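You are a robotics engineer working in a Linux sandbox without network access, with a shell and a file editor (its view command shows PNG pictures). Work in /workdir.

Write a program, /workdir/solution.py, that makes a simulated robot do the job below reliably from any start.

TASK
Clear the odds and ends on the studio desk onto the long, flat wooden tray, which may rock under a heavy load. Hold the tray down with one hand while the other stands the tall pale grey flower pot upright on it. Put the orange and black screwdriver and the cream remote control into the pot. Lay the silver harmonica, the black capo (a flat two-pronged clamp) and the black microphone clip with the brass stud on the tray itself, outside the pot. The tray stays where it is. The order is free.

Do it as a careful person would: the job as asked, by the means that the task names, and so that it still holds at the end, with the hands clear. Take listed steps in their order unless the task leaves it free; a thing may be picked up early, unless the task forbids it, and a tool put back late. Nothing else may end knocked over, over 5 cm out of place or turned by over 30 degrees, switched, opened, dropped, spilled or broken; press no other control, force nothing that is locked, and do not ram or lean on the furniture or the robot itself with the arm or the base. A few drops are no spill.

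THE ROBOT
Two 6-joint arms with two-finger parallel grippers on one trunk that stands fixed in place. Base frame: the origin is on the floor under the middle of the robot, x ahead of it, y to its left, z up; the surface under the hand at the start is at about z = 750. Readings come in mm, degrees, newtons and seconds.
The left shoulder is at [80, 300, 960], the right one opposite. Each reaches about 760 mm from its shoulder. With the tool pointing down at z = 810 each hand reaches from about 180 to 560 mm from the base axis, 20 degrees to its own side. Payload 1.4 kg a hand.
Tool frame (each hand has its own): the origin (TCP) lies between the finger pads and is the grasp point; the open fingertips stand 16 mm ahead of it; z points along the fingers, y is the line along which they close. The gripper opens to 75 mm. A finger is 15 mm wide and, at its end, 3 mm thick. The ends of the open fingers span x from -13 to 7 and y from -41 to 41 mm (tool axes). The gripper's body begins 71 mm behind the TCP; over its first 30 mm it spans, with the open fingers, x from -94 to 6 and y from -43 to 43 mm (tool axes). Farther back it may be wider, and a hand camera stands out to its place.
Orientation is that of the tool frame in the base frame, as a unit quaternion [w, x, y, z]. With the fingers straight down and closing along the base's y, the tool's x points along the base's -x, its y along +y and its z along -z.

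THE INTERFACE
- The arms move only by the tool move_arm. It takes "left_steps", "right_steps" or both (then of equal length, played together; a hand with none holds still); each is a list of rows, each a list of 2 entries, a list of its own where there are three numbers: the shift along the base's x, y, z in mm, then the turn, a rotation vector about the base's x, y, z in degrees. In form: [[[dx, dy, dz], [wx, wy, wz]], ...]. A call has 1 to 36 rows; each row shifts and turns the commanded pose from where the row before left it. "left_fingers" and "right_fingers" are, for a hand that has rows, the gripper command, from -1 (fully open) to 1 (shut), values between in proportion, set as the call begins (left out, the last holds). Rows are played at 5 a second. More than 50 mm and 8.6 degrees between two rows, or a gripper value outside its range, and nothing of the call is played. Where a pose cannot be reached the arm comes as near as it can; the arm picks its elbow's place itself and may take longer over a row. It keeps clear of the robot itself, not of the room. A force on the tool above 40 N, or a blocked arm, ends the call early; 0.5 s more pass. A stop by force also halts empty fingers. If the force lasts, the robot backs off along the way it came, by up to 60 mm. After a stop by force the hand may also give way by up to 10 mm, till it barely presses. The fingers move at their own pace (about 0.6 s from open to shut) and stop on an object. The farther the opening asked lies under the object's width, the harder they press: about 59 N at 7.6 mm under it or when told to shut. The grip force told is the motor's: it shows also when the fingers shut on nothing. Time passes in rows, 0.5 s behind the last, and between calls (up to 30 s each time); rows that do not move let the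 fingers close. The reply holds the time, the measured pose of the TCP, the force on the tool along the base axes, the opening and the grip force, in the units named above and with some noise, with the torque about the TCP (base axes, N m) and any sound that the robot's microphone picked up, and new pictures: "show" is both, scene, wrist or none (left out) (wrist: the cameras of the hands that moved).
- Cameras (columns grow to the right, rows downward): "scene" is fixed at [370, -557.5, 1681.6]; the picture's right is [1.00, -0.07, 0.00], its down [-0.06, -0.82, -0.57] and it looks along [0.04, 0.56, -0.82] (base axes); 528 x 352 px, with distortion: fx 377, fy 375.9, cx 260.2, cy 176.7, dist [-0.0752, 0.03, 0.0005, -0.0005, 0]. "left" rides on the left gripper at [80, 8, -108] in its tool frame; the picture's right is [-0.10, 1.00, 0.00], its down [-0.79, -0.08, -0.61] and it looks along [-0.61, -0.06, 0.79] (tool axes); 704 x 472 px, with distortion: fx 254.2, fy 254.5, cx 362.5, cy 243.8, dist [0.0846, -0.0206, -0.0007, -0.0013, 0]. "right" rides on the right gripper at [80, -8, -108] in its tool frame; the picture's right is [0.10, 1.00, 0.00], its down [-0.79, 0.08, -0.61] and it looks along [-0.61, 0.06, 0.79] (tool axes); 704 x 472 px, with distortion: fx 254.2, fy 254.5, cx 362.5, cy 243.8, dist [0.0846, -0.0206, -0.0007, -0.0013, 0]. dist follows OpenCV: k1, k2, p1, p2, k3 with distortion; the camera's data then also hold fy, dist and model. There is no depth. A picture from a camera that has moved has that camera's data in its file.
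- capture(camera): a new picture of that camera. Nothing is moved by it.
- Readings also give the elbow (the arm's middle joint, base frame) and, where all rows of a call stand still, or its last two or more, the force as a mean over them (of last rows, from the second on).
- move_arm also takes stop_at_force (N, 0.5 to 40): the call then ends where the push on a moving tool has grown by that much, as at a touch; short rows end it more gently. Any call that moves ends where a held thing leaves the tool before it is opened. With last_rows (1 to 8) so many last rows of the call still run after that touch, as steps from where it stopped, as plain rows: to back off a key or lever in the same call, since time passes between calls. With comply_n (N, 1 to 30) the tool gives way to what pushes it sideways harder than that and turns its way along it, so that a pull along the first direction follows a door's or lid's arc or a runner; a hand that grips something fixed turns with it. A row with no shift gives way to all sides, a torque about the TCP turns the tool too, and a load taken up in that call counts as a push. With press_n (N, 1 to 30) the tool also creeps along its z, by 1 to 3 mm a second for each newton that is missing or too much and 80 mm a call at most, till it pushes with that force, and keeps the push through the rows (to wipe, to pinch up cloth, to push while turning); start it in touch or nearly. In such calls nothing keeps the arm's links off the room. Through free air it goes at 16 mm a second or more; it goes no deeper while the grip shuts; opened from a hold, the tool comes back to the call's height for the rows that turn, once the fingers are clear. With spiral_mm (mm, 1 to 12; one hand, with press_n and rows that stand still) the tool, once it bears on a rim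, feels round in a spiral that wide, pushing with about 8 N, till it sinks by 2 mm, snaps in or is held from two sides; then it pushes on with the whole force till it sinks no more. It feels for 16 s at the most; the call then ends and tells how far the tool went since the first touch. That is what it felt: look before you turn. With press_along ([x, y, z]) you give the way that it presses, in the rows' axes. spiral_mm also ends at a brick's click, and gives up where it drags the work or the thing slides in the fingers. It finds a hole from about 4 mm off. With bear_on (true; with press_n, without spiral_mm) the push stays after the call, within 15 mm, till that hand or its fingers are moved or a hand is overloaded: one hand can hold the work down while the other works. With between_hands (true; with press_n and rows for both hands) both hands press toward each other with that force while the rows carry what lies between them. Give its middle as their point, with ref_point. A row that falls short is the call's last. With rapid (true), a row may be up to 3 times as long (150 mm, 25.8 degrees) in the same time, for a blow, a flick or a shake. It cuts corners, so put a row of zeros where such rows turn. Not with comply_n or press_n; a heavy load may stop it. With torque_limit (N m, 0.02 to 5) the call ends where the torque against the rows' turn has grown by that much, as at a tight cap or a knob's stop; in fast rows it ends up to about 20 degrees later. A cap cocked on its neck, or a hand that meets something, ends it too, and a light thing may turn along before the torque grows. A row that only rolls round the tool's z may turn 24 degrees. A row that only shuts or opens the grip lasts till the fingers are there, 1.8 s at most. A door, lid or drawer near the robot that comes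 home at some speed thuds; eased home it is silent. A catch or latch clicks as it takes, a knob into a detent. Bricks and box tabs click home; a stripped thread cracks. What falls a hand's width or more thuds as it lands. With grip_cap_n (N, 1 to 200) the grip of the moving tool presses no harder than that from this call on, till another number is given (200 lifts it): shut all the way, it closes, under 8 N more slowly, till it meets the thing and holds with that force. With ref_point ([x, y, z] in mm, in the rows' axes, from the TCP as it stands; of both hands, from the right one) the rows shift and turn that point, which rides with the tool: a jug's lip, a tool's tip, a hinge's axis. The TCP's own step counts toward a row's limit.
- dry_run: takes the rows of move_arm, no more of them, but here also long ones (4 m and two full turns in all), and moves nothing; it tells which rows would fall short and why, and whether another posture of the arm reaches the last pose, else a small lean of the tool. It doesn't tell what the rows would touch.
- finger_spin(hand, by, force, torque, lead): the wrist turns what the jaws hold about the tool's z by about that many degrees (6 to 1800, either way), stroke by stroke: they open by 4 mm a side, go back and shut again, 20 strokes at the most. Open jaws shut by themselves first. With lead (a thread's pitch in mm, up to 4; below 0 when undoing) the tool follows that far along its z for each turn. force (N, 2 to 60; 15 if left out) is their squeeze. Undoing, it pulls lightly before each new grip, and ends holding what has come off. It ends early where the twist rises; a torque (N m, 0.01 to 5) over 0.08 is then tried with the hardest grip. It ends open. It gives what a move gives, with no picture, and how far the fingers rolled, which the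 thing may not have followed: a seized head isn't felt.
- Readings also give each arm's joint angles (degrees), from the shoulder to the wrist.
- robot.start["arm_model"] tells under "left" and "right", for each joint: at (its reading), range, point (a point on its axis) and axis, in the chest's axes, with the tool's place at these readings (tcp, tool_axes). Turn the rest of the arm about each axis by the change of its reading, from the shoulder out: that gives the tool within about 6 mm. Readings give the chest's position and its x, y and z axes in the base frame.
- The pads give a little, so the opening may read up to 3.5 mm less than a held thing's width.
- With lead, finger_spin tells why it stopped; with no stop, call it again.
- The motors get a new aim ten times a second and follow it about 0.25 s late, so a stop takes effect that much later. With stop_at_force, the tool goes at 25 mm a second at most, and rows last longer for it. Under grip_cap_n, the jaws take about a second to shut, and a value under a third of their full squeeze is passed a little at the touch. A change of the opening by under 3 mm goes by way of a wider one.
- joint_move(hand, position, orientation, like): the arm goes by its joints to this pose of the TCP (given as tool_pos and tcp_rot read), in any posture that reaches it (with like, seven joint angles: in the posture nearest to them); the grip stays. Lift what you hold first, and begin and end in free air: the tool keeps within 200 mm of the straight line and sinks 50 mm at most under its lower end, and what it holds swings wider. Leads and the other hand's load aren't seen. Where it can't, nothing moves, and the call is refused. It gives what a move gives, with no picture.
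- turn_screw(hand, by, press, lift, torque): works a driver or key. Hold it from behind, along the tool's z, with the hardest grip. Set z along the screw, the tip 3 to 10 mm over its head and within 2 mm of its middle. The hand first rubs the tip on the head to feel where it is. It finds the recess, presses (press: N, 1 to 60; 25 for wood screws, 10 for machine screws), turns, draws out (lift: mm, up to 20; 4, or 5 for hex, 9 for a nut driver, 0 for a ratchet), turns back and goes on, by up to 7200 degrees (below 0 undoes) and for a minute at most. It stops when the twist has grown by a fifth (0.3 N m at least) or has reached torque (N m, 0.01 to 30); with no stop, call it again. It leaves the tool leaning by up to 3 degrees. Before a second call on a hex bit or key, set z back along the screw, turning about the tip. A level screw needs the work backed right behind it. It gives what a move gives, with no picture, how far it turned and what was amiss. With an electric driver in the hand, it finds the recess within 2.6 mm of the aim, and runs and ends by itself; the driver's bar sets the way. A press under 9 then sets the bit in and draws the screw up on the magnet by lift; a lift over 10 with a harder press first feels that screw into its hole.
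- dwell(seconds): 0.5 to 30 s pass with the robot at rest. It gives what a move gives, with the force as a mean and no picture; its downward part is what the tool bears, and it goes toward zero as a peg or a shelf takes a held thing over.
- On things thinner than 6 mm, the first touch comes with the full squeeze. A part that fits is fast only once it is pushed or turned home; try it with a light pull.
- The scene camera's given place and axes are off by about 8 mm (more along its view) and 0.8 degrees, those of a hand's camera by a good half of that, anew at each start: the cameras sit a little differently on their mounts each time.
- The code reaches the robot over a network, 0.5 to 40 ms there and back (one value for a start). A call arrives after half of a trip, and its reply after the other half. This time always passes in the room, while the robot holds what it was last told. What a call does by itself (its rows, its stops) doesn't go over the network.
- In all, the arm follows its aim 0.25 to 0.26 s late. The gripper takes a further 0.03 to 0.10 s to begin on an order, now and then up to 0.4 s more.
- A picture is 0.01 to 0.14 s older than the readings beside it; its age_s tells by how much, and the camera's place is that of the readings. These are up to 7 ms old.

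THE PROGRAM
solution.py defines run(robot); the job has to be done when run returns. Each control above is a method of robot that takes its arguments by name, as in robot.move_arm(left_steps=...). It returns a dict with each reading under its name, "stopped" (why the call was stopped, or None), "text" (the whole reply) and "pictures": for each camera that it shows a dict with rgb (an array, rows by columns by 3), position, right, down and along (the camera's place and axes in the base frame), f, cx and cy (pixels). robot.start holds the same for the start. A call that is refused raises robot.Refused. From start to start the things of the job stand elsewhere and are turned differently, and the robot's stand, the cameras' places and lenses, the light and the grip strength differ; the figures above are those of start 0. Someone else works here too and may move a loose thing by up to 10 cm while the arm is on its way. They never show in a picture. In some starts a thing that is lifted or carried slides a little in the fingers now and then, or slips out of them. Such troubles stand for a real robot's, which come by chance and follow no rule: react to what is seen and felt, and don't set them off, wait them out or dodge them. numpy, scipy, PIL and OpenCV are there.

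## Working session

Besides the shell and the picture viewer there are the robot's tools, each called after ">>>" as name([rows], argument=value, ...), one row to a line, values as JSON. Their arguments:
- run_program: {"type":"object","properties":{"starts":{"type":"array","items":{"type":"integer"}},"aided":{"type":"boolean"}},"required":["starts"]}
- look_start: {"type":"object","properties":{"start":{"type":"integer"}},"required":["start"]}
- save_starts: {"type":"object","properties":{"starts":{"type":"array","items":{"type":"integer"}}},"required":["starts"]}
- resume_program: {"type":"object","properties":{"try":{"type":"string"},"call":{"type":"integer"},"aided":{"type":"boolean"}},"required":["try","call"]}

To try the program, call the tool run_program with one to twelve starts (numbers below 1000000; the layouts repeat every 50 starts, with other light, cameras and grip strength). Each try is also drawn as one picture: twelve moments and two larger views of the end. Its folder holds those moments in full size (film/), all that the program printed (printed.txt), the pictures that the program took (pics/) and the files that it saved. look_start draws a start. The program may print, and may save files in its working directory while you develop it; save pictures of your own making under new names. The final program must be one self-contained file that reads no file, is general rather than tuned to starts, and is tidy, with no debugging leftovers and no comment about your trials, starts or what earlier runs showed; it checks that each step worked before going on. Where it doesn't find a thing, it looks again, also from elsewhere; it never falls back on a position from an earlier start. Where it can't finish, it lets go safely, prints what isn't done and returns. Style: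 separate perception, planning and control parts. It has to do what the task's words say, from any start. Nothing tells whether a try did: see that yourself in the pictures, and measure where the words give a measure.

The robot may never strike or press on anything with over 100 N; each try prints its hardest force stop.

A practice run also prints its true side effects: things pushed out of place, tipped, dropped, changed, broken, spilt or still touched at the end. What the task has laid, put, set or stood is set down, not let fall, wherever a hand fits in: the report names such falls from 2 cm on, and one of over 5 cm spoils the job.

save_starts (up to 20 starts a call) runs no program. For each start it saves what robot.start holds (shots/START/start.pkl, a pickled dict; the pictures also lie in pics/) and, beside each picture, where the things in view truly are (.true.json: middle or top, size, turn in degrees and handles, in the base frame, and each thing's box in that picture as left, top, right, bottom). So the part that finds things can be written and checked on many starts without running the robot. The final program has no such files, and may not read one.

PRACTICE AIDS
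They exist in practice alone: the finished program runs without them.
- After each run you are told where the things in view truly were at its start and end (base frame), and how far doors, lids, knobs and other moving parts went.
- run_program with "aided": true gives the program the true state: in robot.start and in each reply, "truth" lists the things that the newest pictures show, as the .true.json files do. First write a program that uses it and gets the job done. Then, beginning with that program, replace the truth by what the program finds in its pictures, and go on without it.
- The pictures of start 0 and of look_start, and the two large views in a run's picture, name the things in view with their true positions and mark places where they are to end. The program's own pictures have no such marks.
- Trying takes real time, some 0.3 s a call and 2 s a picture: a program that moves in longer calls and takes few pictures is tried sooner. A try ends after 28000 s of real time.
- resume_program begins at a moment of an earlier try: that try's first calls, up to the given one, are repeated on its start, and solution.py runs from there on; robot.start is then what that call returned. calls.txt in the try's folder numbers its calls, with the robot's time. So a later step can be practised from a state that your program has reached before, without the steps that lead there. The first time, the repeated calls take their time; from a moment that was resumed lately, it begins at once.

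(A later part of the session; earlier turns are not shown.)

```bash
cd /workdir && cat parts/f_control.py parts/g_task.py
```

```text
# =============================================================================
# Control: moving a soft arm along planned poses, and feeling for contact
# =============================================================================

PLAY = np.array([0.22, 0.6, 0.4, 0.27, 0.27, 0.25])  # degrees by which friction makes each joint trail its command
STIFFNESS = np.array([80.0, 80, 80, 10, 10, 10])  # N m per radian
WEIGHT = {"pot": 6.0, "screwdriver": 1.0, "remote": 0.4, "harmonica": 0.6, "capo": 0.4, "clip": 0.4}  # N
FAST, STEADY, SLOW, CREEP = 32.0, 20.0, 11.0, 3.5  # mm per row
STILL = [[0, 0, 0], [0, 0, 0]]


class Setback(Exception):
    """A step did not work out."""


class Arm:
    """Commands run ahead of the wanted joint angles by the friction's play, the load's sag and a learnt bias."""

    def __init__(self, robot, side):
        self.robot, self.side, self.calibration = robot, side, None
        self.read(robot.start)
        self.command, self.bias, self.free_bias, self.held = self.reading, np.zeros(6), np.zeros(6), None

    def read(self, reply):
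        self.reply, self.reading, self.width = reply, read_pose(reply, self.side), reply[self.side + "_width"]
        self.q = inverse_kinematics(self.side, self.reading)

    @property
    def pose(self):
        return nudged(self.reading, self.calibration.error(self.side, self.q))

    def sag(self, q):
        if self.held is None:
            return np.zeros(np.shape(q))
        T, points, axes = arm_chain(self.side, q)
        levers = apply(T, [self.held.load.mean(0)]) - points
        return np.degrees((np.cross(levers, -WEIGHT[self.held.thing.name] * UP) * axes).sum(-1) / 1000 / STIFFNESS)

    def lag(self):
        return inverse_kinematics(self.side, self.command) - self.q + self.sag(self.q) - self.bias

    def send(self, rows, opening=None, **options):
        if opening is not None:
            options[self.side + "_fingers"] = float(np.clip(1 - 2 * opening / OPEN, -1, 1))
        try:
            self.read(self.robot.move_arm(**{self.side + "_steps": rows}, **options))
        except self.robot.Refused as refusal:
            raise Setback(str(refusal)) from refusal
        if self.reply["stopped"]:
            self.command = self.reading
            raise Setback(self.reply["stopped"])

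    def follow(self, joints, speeds, opening=None, touching=False, show=None):
        """Goes straight in joint space through the given joint readings, at a speed for each stretch."""
        path, pace = [self.q], [speeds[0]]
        for goal, speed in zip(joints, speeds):
            count = int(2 * abs(goal - path[-1]).max()) + 1
            path, pace = path + list(np.linspace(path[-1], goal, count + 1)[1:]), pace + [speed] * count
        play = [np.clip(self.lag(), -PLAY, PLAY)]
        for step in np.diff(path, axis=0):
            play.append(np.clip(play[-1] + 8 * step, -PLAY, PLAY))
        commands = np.vstack([inverse_kinematics(self.side, self.command), np.add(path, play) - self.sag(path) + self.bias])
        T = forward_kinematics(self.side, commands)
        twists, pace = twist_between(T[:-1], T[1:]), np.array(pace)
        lengths = np.linalg.norm(twists[:, :3], axis=1) / pace, np.linalg.norm(twists[:, 3:], axis=1) / np.minimum(6, pace / 3)
        times = np.r_[0, np.cumsum(np.maximum(*lengths) + 1e-9)]
        ticks = np.linspace(0, times[-1], int(times[-1]) + 2)[1:]
        T = np.concatenate([self.command[None], forward_kinematics(self.side, np.stack([np.interp(ticks, times, c) for c in commands.T], 1))])
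        rows = twist_between(T[:-1], T[1:]).reshape(-1, 2, 3).tolist() + [STILL]
        for first in range(0, len(rows), 36):
            self.send(rows[first:first + 36], opening if first == 0 else None, show=show if show and first + 36 >= len(rows) else "none")
        self.command = T[-1]
        if not touching:
            self.bias = self.bias + self.lag() - np.clip(self.lag(), -PLAY, PLAY)

    def move(self, poses, speed, **options):
        self.follow(self.calibration.joints(self.side, poses), [speed] * len(poses), **options)

    def line(self, goal, speed, **options):
        self.move(straight_line(self.pose, goal)[1:], speed, **options)

    def rise(self, height, obstacles, **options):
        """Goes straight up, gently at first, as far as the joints and what is overhead allow."""
        poses = shifted(self.pose, np.linspace(0, height, 9)[:, None] * UP)
        joints, headroom = self.calibration.joints(self.side, poses), obstacles.headroom(poses)
        able = (joint_margin(joints) > -2) & (headroom > min(headroom[0] - 1, 0))
        last = max(1, np.cumprod(able[1:]).sum())
        self.follow(joints[1:1 + last], [2 * CREEP] + [SLOW] * 7, **options)
        return poses[last]

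    def touch_down(self, goal, beyond=7.0, limit=20.0):
        """Lowers the tool until it is held up; tells how far above goal that is."""
        self.line(shifted(goal, 12 * UP), SLOW, touching=True)
        while True:
            self.line(shifted(goal, -beyond * UP), CREEP, touching=True)
            height = self.pose[2, 3] - goal[2, 3]
            if height + beyond > 3.5:
                return height
            beyond += 6
            if beyond > limit:
                raise Setback("nothing was felt where the surface should be")

    def is_blocked(self, goal):
        """Whether something has kept the tool from a goal below it; unlike that, friction yields to a little more push."""
        before = self.pose
        miss = (before - goal)[:3, 3]
        if miss[2] > 10:
            self.line(shifted(goal, -7 * UP), 2 * CREEP, touching=True)
            return (before - self.pose)[2, 3] < 4
        return np.linalg.norm(miss[:2]) > 14

    def sink(self):
        """Lowers the tool step by step until something holds it up."""
        for _ in range(30):
            goal = shifted(self.pose, -16 * UP)
            self.line(goal, SLOW, touching=True)
            if self.is_blocked(goal):
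                return

    def grip(self, grasp):
        """Shuts the fingers, with no more push on the ground than keeps the lower one down on it."""
        if grasp.thing.name != "pot":
            sink = 1.5 + abs(grasp.pose[2, 1]) * (grasp.opening - grasp.width) / 2
            push = self.reply[self.side + "_ft_force"][2]
            self.line(shifted(self.pose, -sink * 10 / max(push, 10) * UP), CREEP, touching=True)
        self.send([STILL] * 5, opening=0)
        if not max(3, 0.55 * grasp.width) < self.width < grasp.width + 8:
            raise Setback("the fingers did not shut on the " + grasp.thing.name)
        self.held, self.free_bias = grasp, self.bias

    def holds(self):
        return self.held is not None and self.width > max(2.5, 0.4 * self.held.width)

    def check_hold(self):
        if not self.holds():
            raise Setback("the " + self.held.thing.name + " slipped out")

    def relax(self):
        """Takes the tension out of the arm once the load rests on something, so that the hand stays where it is."""
        if self.held is not None and self.held.thing.name == "pot":
            self.bias = self.free_bias
        self.held = None
        self.follow([self.q], [2 * CREEP], touching=True)

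    def let_go(self, opening):
        self.held = None
        self.send([STILL] * 4, opening=opening)

    def bear_down(self, force):
        self.send([STILL] * 5, press_n=force, press_along=[0, 0, -1], bear_on=True)

    def lift_off(self, obstacles):
        """Bearing down has lowered the command; by how much shows when the hand is lifted."""
        goal = self.rise(HOVER, obstacles, touching=True)
        self.command = shifted(self.command, (self.pose - goal)[2, 3] * UP)
        self.rise(20, obstacles)


# =============================================================================
# The job
# =============================================================================

# Tool readings (place, yaw, lean) high above the desk from which the hand cameras see all of it.
SURVEY = {"left": [([370, 130, 950], -20, 0), ([460, 60, 990], -32, 22), ([500, 240, 940], -8, 14)],
          "right": [([370, -130, 950], 20, 0), ([460, -80, 990], 30, 22), ([470, -270, 990], 4, 22)]}
HOLDING_FORCE = 8.0
MAX_ATTEMPTS = 16  # at finding or moving each thing
ORANGE_SHARE, EDGE_SHARE = 0.005, 0.035  # what the screwdriver and the remote add to a look into the pot, at the least


class Job:
    def __init__(self, robot):
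        self.arms = {side: Arm(robot, side) for side in SIGN}
        self.attempts, self.tried = dict.fromkeys(ONTO_TRAY + INTO_POT, 0), {name: [] for name in ONTO_TRAY + INTO_POT}
        self.laid, self.in_pot, self.pot_edges = set(), set(), None
        self.layout, self.holder, self.engaged = LAYOUTS[0], None, {}
        views = [View(robot.start, side) for side in SIGN]
        for side, arm in self.arms.items():
            for place, yaw, lean in SURVEY[side]:
                way = straight_line(arm.reading, pose(place, tool_axes(yaw, lean)), 60)[1:]
                arm.follow(inverse_kinematics(side, way), [FAST] * len(way), show="wrist")
                views.append(View(arm.reply, side))
        self.desk = Desk(views)
        for arm in self.arms.values():
            arm.calibration = self.desk.calibration

    # ---- getting about

    def obstacles(self, arm):
        return Obstacles(self.desk, arm.side, self.arms[OTHER[arm.side]].pose)

    def travel(self, arm, goal, opening=None, **options):
        held, obstacles = arm.held, self.obstacles(arm)
        for stops in ([arm.pose, goal], [arm.pose, PARKED[arm.side], goal]):
            legs = [route(obstacles, a, b, max(arm.width, opening or 0), held and held.load, urgent=True) for a, b in zip(stops, stops[1:])]
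            if all(leg is not None for leg in legs):
                break
        else:
            raise Setback("there is no free way for the " + arm.side + " arm")
        way = np.concatenate([leg[1:] for leg in legs])
        arm.move(way, FAST if held is None else SLOW if held.thing.name == "pot" else STEADY, opening=opening, **options)

    def park(self, arm):
        if arm is not self.holder and np.linalg.norm(twist_between(arm.pose, PARKED[arm.side])) > 25:
            self.travel(arm, PARKED[arm.side])

    def withdraw(self, arm):
        arm.rise(HOVER, self.obstacles(arm))
        self.engaged.pop(arm, None)

    # ---- looking

    def sight(self, arm):
        """Takes in the picture of the arm's last move."""
        view = View(arm.reply, arm.side)
        self.desk.calibration.add(view)
        return self.desk.sight(view)

    def confirm(self, name, sight, doubt=DOUBT):
        return self.desk.accept(self.desk.match(name, [sight]), doubt)

    def check_place(self, name, sight):
        if sight:
            if not self.confirm(name, sight):
                raise Setback("the " + name + " is no longer where it was")
            self.desk.note_clutter(sight)

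    def look_at(self, point, radius, distance, attempt, steepness=4):
        """A picture of the place round a point by the nearest hand that can take one, or None."""
        for side in sorted(SIGN, key=lambda side: -SIGN[side] * point[1]):
            arm = self.arms[side]
            goal = look_pose(Obstacles(self.desk, side), arm.pose, point, radius, distance, steepness, attempt)
            if goal is not None:
                self.park(self.arms[OTHER[side]])
                self.travel(arm, goal, OPEN, show="wrist")
                return self.sight(arm)
        return None

    def look_into_pot(self, expected=None):
        """Checks the pot's place from straight above, and notes what has come into it."""
        for attempt in range(2):
            sight = self.look_at(self.desk.things["pot"].pose[:3, 3] + POT_HEIGHT * UP, POT_RADIUS, 185, attempt, 25)
            if sight and self.confirm("pot", sight, DOUBT * (2 if expected else 1)):
                orange, edges = pot_contents(sight, self.desk.things["pot"])
                if orange > ORANGE_SHARE and "screwdriver" not in self.in_pot:
                    self.note_in_pot("screwdriver")
                elif expected == "remote" and edges > (self.pot_edges or 0) + EDGE_SHARE:
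                    self.note_in_pot("remote")
                if expected is None or expected in self.in_pot:
                    self.pot_edges = edges
                    return

    def note_in_pot(self, name):
        self.in_pot.add(name)
        self.desk.things.pop(name, None)
        self.desk.lost.discard(name)

    def seek(self, name):
        """Looks over the desk for a lost thing, beginning at its likeliest place."""
        desk, best = self.desk, None
        first = desk.things[name].place[:2]
        spots = [np.array([desk.front + x, desk.tray[1] + y]) for x in (80, 240) for y in (-360, -180, 0, 160, 320)]
        height, radius, distance = (DESK + POT_HEIGHT, 120, 220) if name == "pot" else (DESK, 110, 260)
        for count, spot in enumerate([first, first] + sorted(spots, key=lambda spot: np.linalg.norm(spot - first))):
            sight = self.look_at(np.r_[spot, height], radius, distance, self.attempts[name] + (count == 1))
            if sight:
                best = max(filter(None, [best, desk.match(name, [sight])]), key=lambda thing: thing.quality)
                if desk.accept(best):
                    return
        if not (best and desk.accept(best, DOUBT)):
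            self.attempts[name] += 5
            raise Setback("the " + name + " is nowhere to be seen")

    # ---- handling

    def approach(self, name):
        """Brings a hand over a thing; gives the grasp that fits the picture from there, and the way down to the thing's place."""
        for count in range(4):
            grasp, way = plan_transfer(self.desk, name, self.layout, self.tried[name]) or (None, None)
            if count == 0 and name != "pot" and (grasp is None or grasp.score < 0):  # gaps show best from straight above
                self.check_place(name, self.look_at(self.desk.things[name].pose[:3, 3], 70, 190, self.attempts[name], 20))
                continue
            if grasp is None:
                raise Setback("no hand can take the " + name + " to its place")
            arm, other = self.arms[grasp.side], self.arms[OTHER[grasp.side]]
            if name != "pot":
                self.park(other)
            elif self.holder is not other:
                self.release_tray()
                self.park(arm)
                self.hold_tray(other)
            self.travel(arm, shifted(grasp.pose, HOVER * UP), max(grasp.opening, 50), show="wrist")
            self.tried[name].append(grasp)
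            needed = min(0.7, self.obstacles(arm).room(grasp.pose, grasp.opening, None, grasp.thing.ground, True) - 0.1 * (count + 1))
            self.check_place(name, self.sight(arm))
            grasp, obstacles = grasp.following(self.desk.things[name]), self.obstacles(arm)
            if grasp and obstacles.reach(grasp.pose[None]) > -1 and obstacles.room(grasp.pose, grasp.opening, None, grasp.thing.ground, True) > needed:
                return arm, grasp, way
        raise Setback("the " + name + " does not keep still")

    def pick_up(self, arm, grasp):
        name = grasp.thing.name
        self.engaged[arm] = grasp
        self.laid.discard(name)
        arm.line(shifted(grasp.pose, 38 * UP), SLOW, opening=grasp.opening)
        if name == "pot":
            arm.line(grasp.pose, SLOW, touching=True)
            above = arm.pose[2, 3] - grasp.pose[2, 3]
        else:
            above = arm.touch_down(grasp.pose)
        if above > 9:
            raise Setback("the fingers met something on the way down to the " + name)
        arm.grip(grasp)
        del self.desk.things[name]
        arm.rise(LIFT, self.obstacles(arm))
        arm.check_hold()

    def hold_tray(self, arm):
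        goal = holding_pose(Obstacles(self.desk, arm.side), self.layout)
        if goal is None:
            raise Setback("there is no room to hold the tray")
        self.travel(arm, shifted(goal, HOVER * UP), 0)
        self.holder = arm
        if abs(arm.touch_down(goal)) > 9:
            raise Setback("the holding hand is not on the tray")
        arm.bear_down(HOLDING_FORCE)

    def release_tray(self):
        if self.holder is not None:
            self.holder.lift_off(self.obstacles(self.holder))
            self.holder = None

    def set_down(self, arm, goal, ground):
        """Lowers the held thing until the surface bears it, and lets go."""
        grasp = arm.held
        above = arm.touch_down(goal, limit=32)
        arm.check_hold()
        if above > 22:
            raise Setback("the " + grasp.thing.name + " is caught on something")
        self.desk.things[grasp.thing.name] = grasp.released_at(arm.pose, ground)
        arm.relax()
        arm.let_go(min(grasp.opening, grasp.width + (36 if grasp.thing.name == "pot" else 22)))
        self.withdraw(arm)

    def lower_into_pot(self, arm, way):
        """Goes down in stages, since the thing may come to stand on what is in the pot already."""
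        grasp, pot = arm.held, self.desk.things["pot"]
        for stage in np.array_split(way, max(2, len(way) // 3)):
            arm.move(stage, SLOW, touching=True)
            if arm.is_blocked(stage[-1]):
                arm.follow([arm.q], [2 * CREEP], touching=True)
                break
        arm.check_hold()
        if apply(arm.pose, grasp.load)[:, 2].min() > pot.ground + POT_HEIGHT - 45:
            raise Setback("the " + grasp.thing.name + " is caught on the pot's rim")
        self.lose(grasp, arm)
        arm.let_go(grasp.width + 16)
        self.withdraw(arm)

    def lose(self, grasp, arm):
        """A thing that has left the hand is lost until a picture shows it."""
        thing = grasp.released_at(arm.pose, DESK)
        self.desk.things[thing.name] = thing.at(thing.place, ground_under(self.desk.tray, thing.place))
        self.desk.lost.add(thing.name)

    def transfer(self, name):
        arm, grasp, way = self.approach(name)
        self.pick_up(arm, grasp)
        self.travel(arm, way[0])
        arm.check_hold()
        if name in INTO_POT:
            try:
                self.lower_into_pot(arm, way)
            finally:
                if arm.holds():
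                    arm.line(way[0], SLOW)
            return self.look_into_pot(name)
        self.set_down(arm, way[-1], BOARD)
        self.laid.add(name)
        if name == "pot":
            self.release_tray()
            self.look_into_pot()
        else:
            arm.send([STILL] * 2, opening=max(arm.width, 56), show="wrist")
            self.confirm(name, self.sight(arm))
            if any(self.desk.things[name].overlaps(other) for other in self.desk.found(name) if other.name != "pot"):
                self.laid.discard(name)

    def free_hand(self, arm, grasp, anywhere):
        """Puts what is still held back, or else down where it is, and lifts the hand clear."""
        name = grasp.thing.name
        if arm.holds() and not anywhere:
            arm.rise(LIFT, self.obstacles(arm))
            self.travel(arm, shifted(grasp.pose, LIFT * UP))
            self.set_down(arm, grasp.pose, grasp.thing.ground)
        else:
            if arm.holds():
                arm.sink()
            if name not in self.desk.things:
                self.lose(grasp, arm)
            arm.relax()
            arm.let_go(grasp.opening if name == "pot" else max(arm.width + 12, 30))
            self.withdraw(arm)
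        self.desk.lost.add(name)

    def recover(self):
        """Frees the hands after a setback."""
        for arm, grasp in list(self.engaged.items()):
            any(self.try_to(self.free_hand, arm, grasp, attempt > 1) for attempt in range(5))
        any(self.try_to(self.release_tray) for _ in range(3))

    # ---- the whole

    @staticmethod
    def try_to(step, *arguments):
        try:
            step(*arguments)
        except Setback as setback:
            print("Setback:", setback)
            return False
        return True

    def is_done(self, name):
        if name in INTO_POT:
            return name in self.in_pot
        if name not in self.laid or name in self.desk.lost:
            return False
        return on_tray(self.desk.tray, self.desk.things[name].place, 45 if name == "pot" else 20)

    def pending(self):
        names = [name for name, count in self.attempts.items() if not self.is_done(name) and count < MAX_ATTEMPTS]
        return names if self.is_done("pot") or "pot" in names else []

    def next_thing(self, names):
        """What is lost comes first, the pot before all; then what goes on the tray, in an order that leaves room for all."""
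        lost, for_tray = [name for name in SHAPES if name in names and name in self.desk.lost], [name for name in names if name in ONTO_TRAY]
        if lost or not for_tray:
            return (lost or names)[0]
        laid = [name for name in ONTO_TRAY if name != "pot" and self.is_done(name) and self.attempts[name] < 4]
        order, self.layout = schedule(self.desk, for_tray, laid, self.layout)
        return (order or for_tray)[0]

    def advance(self, name):
        if name not in self.desk.lost:
            return self.transfer(name)
        if name in INTO_POT and self.is_done("pot"):
            self.look_into_pot(name)
        if name in self.desk.lost:
            self.seek(name)

    def work(self):
        while names := self.pending():
            name = self.next_thing(names)
            if not self.try_to(self.advance, name):
                self.recover()
                self.desk.lost |= {name} & set(self.desk.things)
            self.attempts[name] += 1
        for arm in self.arms.values():
            self.try_to(self.park, arm)


def run(robot):
    job = Job(robot)
    job.work()
    undone = [name for name in ONTO_TRAY + INTO_POT if not job.is_done(name)]
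    print("Not done: " + ", ".join(undone) if undone else "All is done.")
```

>>> run_program(starts=[116,117,74,76,77,79,80,81,82,83,84,85])

```text
start 116: the program ran to its end; ended at 332 s after 117 calls; force stops 0; side effects: none; picture: runs/023_start116/film.png
truly, at the start (base frame, mm): capo middle [574.0, -98.0, 756.0], turned -90.0 degrees; keyboard tray middle [450.0, -60.0, 757.0], turned -90.0 degrees; flower pot middle [620.0, -220.0, 843.0], turned -90.0 degrees; cross screwdriver middle [580.0, 50.0, 765.0], turned -90.0 degrees; remote control middle [382.0, -399.0, 755.0], turned -27.0 degrees; harmonica middle [385.0, 219.0, 760.0], turned -90.0 degrees; microphone clip middle [518.0, 214.0, 765.0], turned -90.0 degrees; fourth a mini keyboard key middle [426.0, 307.0, 767.0], turned to -0.0 degrees (shut 0.0, open 3.0); fourth b mini keyboard key middle [429.0, 288.0, 767.0], turned to -0.0 degrees (shut 0.0, open 3.0); fourth a sharp mini keyboard key middle [448.0, 297.0, 773.0], turned to -0.0 degrees (shut 0.0, open 3.0); fourth g mini keyboard key middle [426.0, 325.0, 767.0], turned to -0.0 degrees (shut 0.0, open 3.0); fourth g sharp mini keyboard key middle [449.0, 315.0, 773.0], turned to -0.0 degrees (shut 0.0, open 3.0); fifth c mini keyboard key middle [431.0, 270.0, 767.0], turned to -0.0 degrees (shut 0.0, open 3.0); fourth f sharp mini keyboard key middle [450.0, 333.0, 773.0], turned to -0.0 degrees (shut 0.0, open 3.0); fourth f mini keyboard key middle [431.0, 344.0, 767.0], turned to -0.0 degrees (shut 0.0, open 3.0); fourth e mini keyboard key middle [431.0, 359.0, 767.0], turned to -0.0 degrees (shut 0.0, open 3.0)
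truly, at the end (base frame, mm): capo middle [462.0, -20.0, 764.0], turned -90.0 degrees; keyboard tray middle [450.0, -60.0, 757.0], turned -90.0 degrees; flower pot middle [471.0, -174.0, 851.0], turned -68.0 degrees; cross screwdriver middle [479.0, -163.0, 851.0], turned -61.0 degrees; harmonica middle [459.0, 128.0, 768.0], turned 0.0 degrees; microphone clip middle [471.0, 63.0, 773.0], turned -93.0 degrees; fourth g mini keyboard key middle [426.0, 325.0, 767.0], turned to -0.0 degrees (shut 0.0, open 3.0); fourth a mini keyboard key middle [426.0, 307.0, 767.0], turned to -0.0 degrees (shut 0.0, open 3.0); fourth f mini keyboard key middle [431.0, 344.0, 767.0], turned to -0.0 degrees (shut 0.0, open 3.0); fourth e mini keyboard key middle [431.0, 359.0, 767.0], turned to -0.0 degrees (shut 0.0, open 3.0); fourth b mini keyboard key middle [429.0, 288.0, 767.0], turned to -0.0 degrees (shut 0.0, open 3.0); fourth d mini keyboard key middle [428.0, 379.0, 767.0], turned to -0.0 degrees (shut 0.0, open 3.0); fourth f sharp mini keyboard key middle [450.0, 333.0, 773.0], turned to -0.0 degrees (shut 0.0, open 3.0); fourth g sharp mini keyboard key middle [449.0, 315.0, 773.0], turned to -0.0 degrees (shut 0.0, open 3.0); fifth c mini keyboard key middle [431.0, 270.0, 767.0], turned to -0.0 degrees (shut 0.0, open 3.0); fourth a sharp mini keyboard key middle [448.0, 297.0, 773.0], turned to -0.0 degrees (shut 0.0, open 3.0)
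truly, parts that move: fourth a mini keyboard key turns from 0 (shut) to 3 (open) degrees: -0 at the start, -0 to -0 on the way, -0 at the end; fourth b mini keyboard key turns from 0 (shut) to 3 (open) degrees: -0 at the start, -0 to -0 on the way, -0 at the end; fourth a sharp mini keyboard key turns from 0 (shut) to 3 (open) degrees: -0 at the start, -0 to -0 on the way, -0 at the end; fourth g mini keyboard key turns from 0 (shut) to 3 (open) degrees: -0 at the start, -0 to -0 on the way, -0 at the end; fourth g sharp mini keyboard key turns from 0 (shut) to 3 (open) degrees: -0 at the start, -0 to -0 on the way, -0 at the end; fifth c mini keyboard key turns from 0 (shut) to 3 (open) degrees: -0 at the start, -0 to -0 on the way, -0 at the end; fourth f sharp mini keyboard key turns from 0 (shut) to 3 (open) degrees: -0 at the start, -0 to -0 on the way, -0 at the end; fourth f mini keyboard key turns from 0 (shut) to 3 (open) degrees: -0 at the start, -0 to -0 on the way, -0 at the end
All is done.

start 117: the program ran to its end; ended at 360 s after 115 calls; force stops 0; side effects: none; picture: runs/023_start117/film.png
truly, at the start (base frame, mm): capo middle [524.0, -48.0, 756.0], turned -90.0 degrees; keyboard tray middle [400.0, -10.0, 757.0], turned -90.0 degrees; flower pot middle [570.0, -170.0, 843.0], turned -90.0 degrees; cross screwdriver middle [530.0, 100.0, 765.0], turned -90.0 degrees; remote control middle [335.0, -377.0, 755.0], turned -22.0 degrees; harmonica middle [335.0, 269.0, 760.0], turned -90.0 degrees; microphone clip middle [393.0, 257.0, 765.0], turned 82.0 degrees; stop key middle [421.0, -323.0, 779.0], slid to -0.0 (shut 0.0, open 3.0); play key middle [421.0, -351.0, 779.0], slid to -0.0 (shut 0.0, open 3.0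); fifth c mini keyboard key middle [381.0, 320.0, 767.0], turned to -0.0 degrees (shut 0.0, open 3.0); fourth a sharp mini keyboard key middle [398.0, 347.0, 773.0], turned to -0.0 degrees (shut 0.0, open 3.0); fourth b mini keyboard key middle [379.0, 338.0, 767.0], turned to -0.0 degrees (shut 0.0, open 3.0); fourth g sharp mini keyboard key middle [399.0, 365.0, 773.0], turned to -0.0 degrees (shut 0.0, open 3.0); solo key middle [472.0, -323.0, 779.0], slid to -0.0 (shut 0.0, open 3.0); record key middle [421.0, -379.0, 779.0], slid to -0.0 (shut 0.0, open 3.0); fourth a mini keyboard key middle [376.0, 357.0, 767.0], turned to -0.0 degrees (shut 0.0, open 3.0)
truly, at the end (base frame, mm): capo middle [400.0, 26.0, 764.0], turned -92.0 degrees; keyboard tray middle [402.0, -11.0, 757.0], turned -90.0 degrees; flower pot middle [413.0, -117.0, 851.0], turned -75.0 degrees; cross screwdriver middle [401.0, -110.0, 850.0], turned -89.0 degrees; harmonica middle [412.0, 181.0, 768.0], turned -178.0 degrees; microphone clip middle [414.0, 118.0, 773.0], turned 83.0 degrees; fourth b mini keyboard key middle [379.0, 338.0, 767.0], turned to -0.0 degrees (shut 0.0, open 3.0); fifth c mini keyboard key middle [381.0, 320.0, 767.0], turned to -0.0 degrees (shut 0.0, open 3.0); fourth a mini keyboard key middle [376.0, 357.0, 767.0], turned to -0.0 degrees (shut 0.0, open 3.0); fourth g mini keyboard key middle [376.0, 375.0, 767.0], turned to -0.0 degrees (shut 0.0, open 3.0); fourth a sharp mini keyboard key middle [398.0, 347.0, 773.0], turned to -0.0 degrees (shut 0.0, open 3.0); fourth g sharp mini keyboard key middle [399.0, 365.0, 773.0], turned to -0.0 degrees (shut 0.0, open 3.0); fourth f mini keyboard key middle [381.0, 394.0, 767.0], turned to -0.0 degrees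 (shut 0.0, open 3.0); fourth f sharp mini keyboard key middle [400.0, 383.0, 773.0], turned to -0.0 degrees (shut 0.0, open 3.0); fourth e mini keyboard key middle [381.0, 409.0, 767.0], turned to -0.0 degrees (shut 0.0, open 3.0); fourth d mini keyboard key middle [378.0, 429.0, 767.0], turned to -0.0 degrees (shut 0.0, open 3.0)
truly, parts that move: stop key slides from 0 (shut) to 3 (open) mm: -0 at the start, -0 to -0 on the way, -0 at the end; play key slides from 0 (shut) to 3 (open) mm: -0 at the start, -0 to -0 on the way, -0 at the end; fifth c mini keyboard key turns from 0 (shut) to 3 (open) degrees: -0 at the start, -0 to -0 on the way, -0 at the end; fourth a sharp mini keyboard key turns from 0 (shut) to 3 (open) degrees: -0 at the start, -0 to -0 on the way, -0 at the end; fourth b mini keyboard key turns from 0 (shut) to 3 (open) degrees: -0 at the start, -0 to -0 on the way, -0 at the end; fourth g sharp mini keyboard key turns from 0 (shut) to 3 (open) degrees: -0 at the start, -0 to -0 on the way, -0 at the end; solo key slides from 0 (shut) to 3 (open) mm: -0 at the start, -0 to -0 on the way, -0 at the end; record key slides from 0 (shut) to 3 (open) mm: -0 at the start, -0 to -0 on the way, -0 at the end
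All is done.

start 74: the program ran to its end; ended at 355 s after 116 calls; force stops 0; side effects: none; picture: runs/023_start74/film.png
truly, at the start (base frame, mm): capo middle [574.0, -48.0, 756.0], turned -90.0 degrees; keyboard tray middle [450.0, -10.0, 757.0], turned -90.0 degrees; flower pot middle [620.0, -170.0, 843.0], turned -90.0 degrees; cross screwdriver middle [580.0, 100.0, 765.0], turned -90.0 degrees; remote control middle [385.0, -315.0, 755.0], turned 0.0 degrees; harmonica middle [385.0, 269.0, 760.0], turned -90.0 degrees; microphone clip middle [597.0, 252.0, 765.0], turned -179.0 degrees; fifth c mini keyboard key middle [431.0, 320.0, 767.0], turned to -0.0 degrees (shut 0.0, open 3.0); fourth b mini keyboard key middle [429.0, 338.0, 767.0], turned to -0.0 degrees (shut 0.0, open 3.0); stop key middle [471.0, -323.0, 779.0], slid to -0.0 (shut 0.0, open 3.0); fourth a sharp mini keyboard key middle [448.0, 347.0, 773.0], turned to -0.0 degrees (shut 0.0, open 3.0); fourth a mini keyboard key middle [426.0, 357.0, 767.0], turned to -0.0 degrees (shut 0.0, open 3.0); play key middle [471.0, -351.0, 779.0], slid to -0.0 (shut 0.0, open 3.0); fourth g sharp mini keyboard key middle [449.0, 365.0, 773.0], turned to -0.0 degrees (shut 0.0, open 3.0); fourth g mini keyboard key middle [426.0, 375.0, 767.0], turned to -0.0 degrees (shut 0.0, open 3.0); fourth f sharp mini keyboard key middle [450.0, 383.0, 773.0], turned to -0.0 degrees (shut 0.0, open 3.0)
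truly, at the end (base frame, mm): capo middle [459.0, 32.0, 764.0], turned -92.0 degrees; keyboard tray middle [450.0, -10.0, 757.0], turned -90.0 degrees; flower pot middle [469.0, -117.0, 851.0], turned -75.0 degrees; cross screwdriver middle [438.0, -115.0, 859.0], turned -56.0 degrees; harmonica middle [461.0, 179.0, 768.0], turned -1.0 degrees; microphone clip middle [454.0, 119.0, 773.0], turned -178.0 degrees; fourth b mini keyboard key middle [429.0, 338.0, 767.0], turned to -0.0 degrees (shut 0.0, open 3.0); fourth a mini keyboard key middle [426.0, 357.0, 767.0], turned to -0.0 degrees (shut 0.0, open 3.0); fifth c mini keyboard key middle [431.0, 320.0, 767.0], turned to -0.0 degrees (shut 0.0, open 3.0); fourth g mini keyboard key middle [426.0, 375.0, 767.0], turned to -0.0 degrees (shut 0.0, open 3.0); fourth a sharp mini keyboard key middle [448.0, 347.0, 773.0], turned to -0.0 degrees (shut 0.0, open 3.0); fourth f mini keyboard key middle [431.0, 394.0, 767.0], turned to -0.0 degrees (shut 0.0, open 3.0); fourth g sharp mini keyboard key middle [449.0, 365.0, 773.0], turned to -0.0 degrees (shut 0.0, open 3.0); fourth f sharp mini keyboard key middle [450.0, 383.0, 773.0], turned to -0.0 degrees (shut 0.0, open 3.0); fourth e mini keyboard key middle [431.0, 409.0, 767.0], turned to -0.0 degrees (shut 0.0, open 3.0); fourth d mini keyboard key middle [428.0, 429.0, 767.0], turned to -0.0 degrees (shut 0.0, open 3.0)
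truly, parts that move: fifth c mini keyboard key turns from 0 (shut) to 3 (open) degrees: -0 at the start, -0 to -0 on the way, -0 at the end; fourth b mini keyboard key turns from 0 (shut) to 3 (open) degrees: -0 at the start, -0 to -0 on the way, -0 at the end; stop key slides from 0 (shut) to 3 (open) mm: -0 at the start, -0 to -0 on the way, -0 at the end; fourth a sharp mini keyboard key turns from 0 (shut) to 3 (open) degrees: -0 at the start, -0 to -0 on the way, -0 at the end; fourth a mini keyboard key turns from 0 (shut) to 3 (open) degrees: -0 at the start, -0 to -0 on the way, -0 at the end; play key slides from 0 (shut) to 3 (open) mm: -0 at the start, -0 to -0 on the way, -0 at the end; fourth g sharp mini keyboard key turns from 0 (shut) to 3 (open) degrees: -0 at the start, -0 to -0 on the way, -0 at the end; fourth g mini keyboard key turns from 0 (shut) to 3 (open) degrees: -0 at the start, -0 to -0 on the way, -0 at the end
All is done.

start 76: the program ran to its end; ended at 396 s after 127 calls; force stops 0; side effects: none; picture: runs/023_start76/film.png
truly, at the start (base frame, mm): capo middle [574.0, -48.0, 756.0], turned -90.0 degrees; keyboard tray middle [450.0, -10.0, 757.0], turned -90.0 degrees; flower pot middle [614.0, -174.0, 843.0], turned 179.0 degrees; cross screwdriver middle [580.0, 100.0, 765.0], turned -90.0 degrees; remote control middle [385.0, -315.0, 755.0], turned 0.0 degrees; harmonica middle [403.0, 269.0, 760.0], turned -171.0 degrees; microphone clip middle [500.0, 252.0, 765.0], turned -90.0 degrees; fifth c mini keyboard key middle [431.0, 320.0, 767.0], turned to -0.0 degrees (shut 0.0, open 3.0); stop key middle [471.0, -323.0, 779.0], slid to -0.0 (shut 0.0, open 3.0); fourth b mini keyboard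 key middle [429.0, 338.0, 767.0], turned to -0.0 degrees (shut 0.0, open 3.0); fourth a sharp mini keyboard key middle [448.0, 347.0, 773.0], turned to -0.0 degrees (shut 0.0, open 3.0); play key middle [471.0, -351.0, 779.0], slid to -0.0 (shut 0.0, open 3.0); fourth a mini keyboard key middle [426.0, 357.0, 767.0], turned to -0.0 degrees (shut 0.0, open 3.0); fourth g sharp mini keyboard key middle [449.0, 365.0, 773.0], turned to -0.0 degrees (shut 0.0, open 3.0); fourth g mini keyboard key middle [426.0, 375.0, 767.0], turned to -0.0 degrees (shut 0.0, open 3.0); record key middle [471.0, -379.0, 779.0], slid to -0.0 (shut 0.0, open 3.0)
truly, at the end (base frame, mm): capo middle [464.0, 44.0, 764.0], turned -90.0 degrees; keyboard tray middle [450.0, -10.0, 757.0], turned -90.0 degrees; flower pot middle [462.0, -118.0, 851.0], turned -173.0 degrees; cross screwdriver middle [448.0, -114.0, 854.0], turned 73.0 degrees; harmonica middle [456.0, 178.0, 768.0], turned 177.0 degrees; microphone clip middle [448.0, 123.0, 773.0], turned -92.0 degrees; fourth b mini keyboard key middle [429.0, 338.0, 767.0], turned to -0.0 degrees (shut 0.0, open 3.0); fourth a mini keyboard key middle [426.0, 357.0, 767.0], turned to -0.0 degrees (shut 0.0, open 3.0); fifth c mini keyboard key middle [431.0, 320.0, 767.0], turned to -0.0 degrees (shut 0.0, open 3.0); fourth g mini keyboard key middle [426.0, 375.0, 767.0], turned to -0.0 degrees (shut 0.0, open 3.0); fourth a sharp mini keyboard key middle [448.0, 347.0, 773.0], turned to -0.0 degrees (shut 0.0, open 3.0); fourth f mini keyboard key middle [431.0, 394.0, 767.0], turned to -0.0 degrees (shut 0.0, open 3.0); fourth g sharp mini keyboard key middle [449.0, 365.0, 773.0], turned to -0.0 degrees (shut 0.0, open 3.0); fourth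 f sharp mini keyboard key middle [450.0, 383.0, 773.0], turned to -0.0 degrees (shut 0.0, open 3.0); fourth e mini keyboard key middle [431.0, 409.0, 767.0], turned to -0.0 degrees (shut 0.0, open 3.0); fourth d mini keyboard key middle [428.0, 429.0, 767.0], turned to -0.0 degrees (shut 0.0, open 3.0)
truly, parts that move: fifth c mini keyboard key turns from 0 (shut) to 3 (open) degrees: -0 at the start, -0 to -0 on the way, -0 at the end; stop key slides from 0 (shut) to 3 (open) mm: -0 at the start, -0 to -0 on the way, -0 at the end; fourth b mini keyboard key turns from 0 (shut) to 3 (open) degrees: -0 at the start, -0 to -0 on the way, -0 at the end; fourth a sharp mini keyboard key turns from 0 (shut) to 3 (open) degrees: -0 at the start, -0 to -0 on the way, -0 at the end; play key slides from 0 (shut) to 3 (open) mm: -0 at the start, -0 to -0 on the way, -0 at the end; fourth a mini keyboard key turns from 0 (shut) to 3 (open) degrees: -0 at the start, -0 to -0 on the way, -0 at the end; fourth g sharp mini keyboard key turns from 0 (shut) to 3 (open) degrees: -0 at the start, -0 to -0 on the way, -0 at the end; fourth g mini keyboard key turns from 0 (shut) to 3 (open) degrees: -0 at the start, -0 to -0 on the way, -0 at the end
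Setback: the harmonica slipped out
Setback: stopped in row 1 (left hand): the held thing left the tool; the commanded pose is now the measured one
All is done.

start 77: the program ran to its end; ended at 329 s after 114 calls; force stops 0; side effects: none; picture: runs/023_start77/film.png
truly, at the start (base frame, mm): capo middle [574.0, -98.0, 756.0], turned -90.0 degrees; keyboard tray middle [450.0, -60.0, 757.0], turned -90.0 degrees; flower pot middle [620.0, -220.0, 843.0], turned -90.0 degrees; cross screwdriver middle [571.0, 62.0, 765.0], turned -84.0 degrees; remote control middle [386.0, -405.0, 755.0], turned 165.0 degrees; harmonica middle [404.0, 226.0, 760.0], turned -1.0 degrees; microphone clip middle [500.0, 202.0, 765.0], turned -90.0 degrees; fourth a mini keyboard key middle [426.0, 307.0, 767.0], turned to -0.0 degrees (shut 0.0, open 3.0); fourth b mini keyboard key middle [429.0, 288.0, 767.0], turned to -0.0 degrees (shut 0.0, open 3.0); fourth a sharp mini keyboard key middle [448.0, 297.0, 773.0], turned to -0.0 degrees (shut 0.0, open 3.0); fourth g mini keyboard key middle [426.0, 325.0, 767.0], turned to -0.0 degrees (shut 0.0, open 3.0); fourth g sharp mini keyboard key middle [449.0, 315.0, 773.0], turned to -0.0 degrees (shut 0.0, open 3.0); fifth c mini keyboard key middle [431.0, 270.0, 767.0], turned to -0.0 degrees (shut 0.0, open 3.0); fourth f sharp mini keyboard key middle [450.0, 333.0, 773.0], turned to -0.0 degrees (shut 0.0, open 3.0); fourth f mini keyboard key middle [431.0, 344.0, 767.0], turned to -0.0 degrees (shut 0.0, open 3.0); fourth e mini keyboard key middle [431.0, 359.0, 767.0], turned to -0.0 degrees (shut 0.0, open 3.0)
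truly, at the end (base frame, mm): capo middle [463.0, -38.0, 764.0], turned -90.0 degrees; keyboard tray middle [450.0, -60.0, 757.0], turned -90.0 degrees; flower pot middle [465.0, -173.0, 851.0], turned -81.0 degrees; cross screwdriver middle [444.0, -173.0, 854.0], turned -66.0 degrees; harmonica middle [446.0, 129.0, 771.0], turned -1.0 degrees; microphone clip middle [451.0, 42.0, 773.0], turned -90.0 degrees; fourth g mini keyboard key middle [426.0, 325.0, 767.0], turned to -0.0 degrees (shut 0.0, open 3.0); fourth a mini keyboard key middle [426.0, 307.0, 767.0], turned to -0.0 degrees (shut 0.0, open 3.0); fourth f mini keyboard key middle [431.0, 344.0, 767.0], turned to -0.0 degrees (shut 0.0, open 3.0); fourth e mini keyboard key middle [431.0, 359.0, 767.0], turned to -0.0 degrees (shut 0.0, open 3.0); fourth b mini keyboard key middle [429.0, 288.0, 767.0], turned to -0.0 degrees (shut 0.0, open 3.0); fourth d mini keyboard key middle [428.0, 379.0, 767.0], turned to -0.0 degrees (shut 0.0, open 3.0); fifth c mini keyboard key middle [431.0, 270.0, 767.0], turned to -0.0 degrees (shut 0.0, open 3.0); fourth f sharp mini keyboard key middle [450.0, 333.0, 773.0], turned to -0.0 degrees (shut 0.0, open 3.0); fourth g sharp mini keyboard key middle [449.0, 315.0, 773.0], turned to -0.0 degrees (shut 0.0, open 3.0); fourth a sharp mini keyboard key middle [448.0, 297.0, 773.0], turned to -0.0 degrees (shut 0.0, open 3.0)
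truly, parts that move: fourth a mini keyboard key turns from 0 (shut) to 3 (open) degrees: -0 at the start, -0 to -0 on the way, -0 at the end; fourth b mini keyboard key turns from 0 (shut) to 3 (open) degrees: -0 at the start, -0 to -0 on the way, -0 at the end; fourth a sharp mini keyboard key turns from 0 (shut) to 3 (open) degrees: -0 at the start, -0 to -0 on the way, -0 at the end; fourth g mini keyboard key turns from 0 (shut) to 3 (open) degrees: -0 at the start, -0 to -0 on the way, -0 at the end; fourth g sharp mini keyboard key turns from 0 (shut) to 3 (open) degrees: -0 at the start, -0 to -0 on the way, -0 at the end; fifth c mini keyboard key turns from 0 (shut) to 3 (open) degrees: -0 at the start, -0 to -0 on the way, -0 at the end; fourth f sharp mini keyboard key turns from 0 (shut) to 3 (open) degrees: -0 at the start, -0 to -0 on the way, -0 at the end; fourth f mini keyboard key turns from 0 (shut) to 3 (open) degrees: -0 at the start, -0 to -0 on the way, -0 at the end
All is done.

start 79: the program ran to its end; ended at 343 s after 117 calls; force stops 0; side effects: none; picture: runs/023_start79/film.png
truly, at the start (base frame, mm): capo middle [624.0, -48.0, 756.0], turned -90.0 degrees; keyboard tray middle [500.0, -10.0, 757.0], turned -90.0 degrees; flower pot middle [670.0, -170.0, 843.0], turned -90.0 degrees; cross screwdriver middle [630.0, 100.0, 765.0], turned -90.0 degrees; remote control middle [435.0, -315.0, 755.0], turned 0.0 degrees; harmonica middle [435.0, 269.0, 760.0], turned -90.0 degrees; microphone clip middle [657.0, 258.0, 765.0], turned -55.0 degrees; fifth c mini keyboard key middle [481.0, 320.0, 767.0], turned to -0.0 degrees (shut 0.0, open 3.0); fourth b mini keyboard key middle [479.0, 338.0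, 767.0], turned to -0.0 degrees (shut 0.0, open 3.0); fourth a mini keyboard key middle [476.0, 357.0, 767.0], turned to -0.0 degrees (shut 0.0, open 3.0); fourth a sharp mini keyboard key middle [498.0, 347.0, 773.0], turned to -0.0 degrees (shut 0.0, open 3.0); fourth g mini keyboard key middle [476.0, 375.0, 767.0], turned to -0.0 degrees (shut 0.0, open 3.0); fourth g sharp mini keyboard key middle [499.0, 365.0, 773.0], turned to -0.0 degrees (shut 0.0, open 3.0); stop key middle [521.0, -323.0, 779.0], slid to -0.0 (shut 0.0, open 3.0); play key middle [521.0, -351.0, 779.0], slid to -0.0 (shut 0.0, open 3.0); fourth f mini keyboard key middle [481.0, 394.0, 767.0], turned to -0.0 degrees (shut 0.0, open 3.0)
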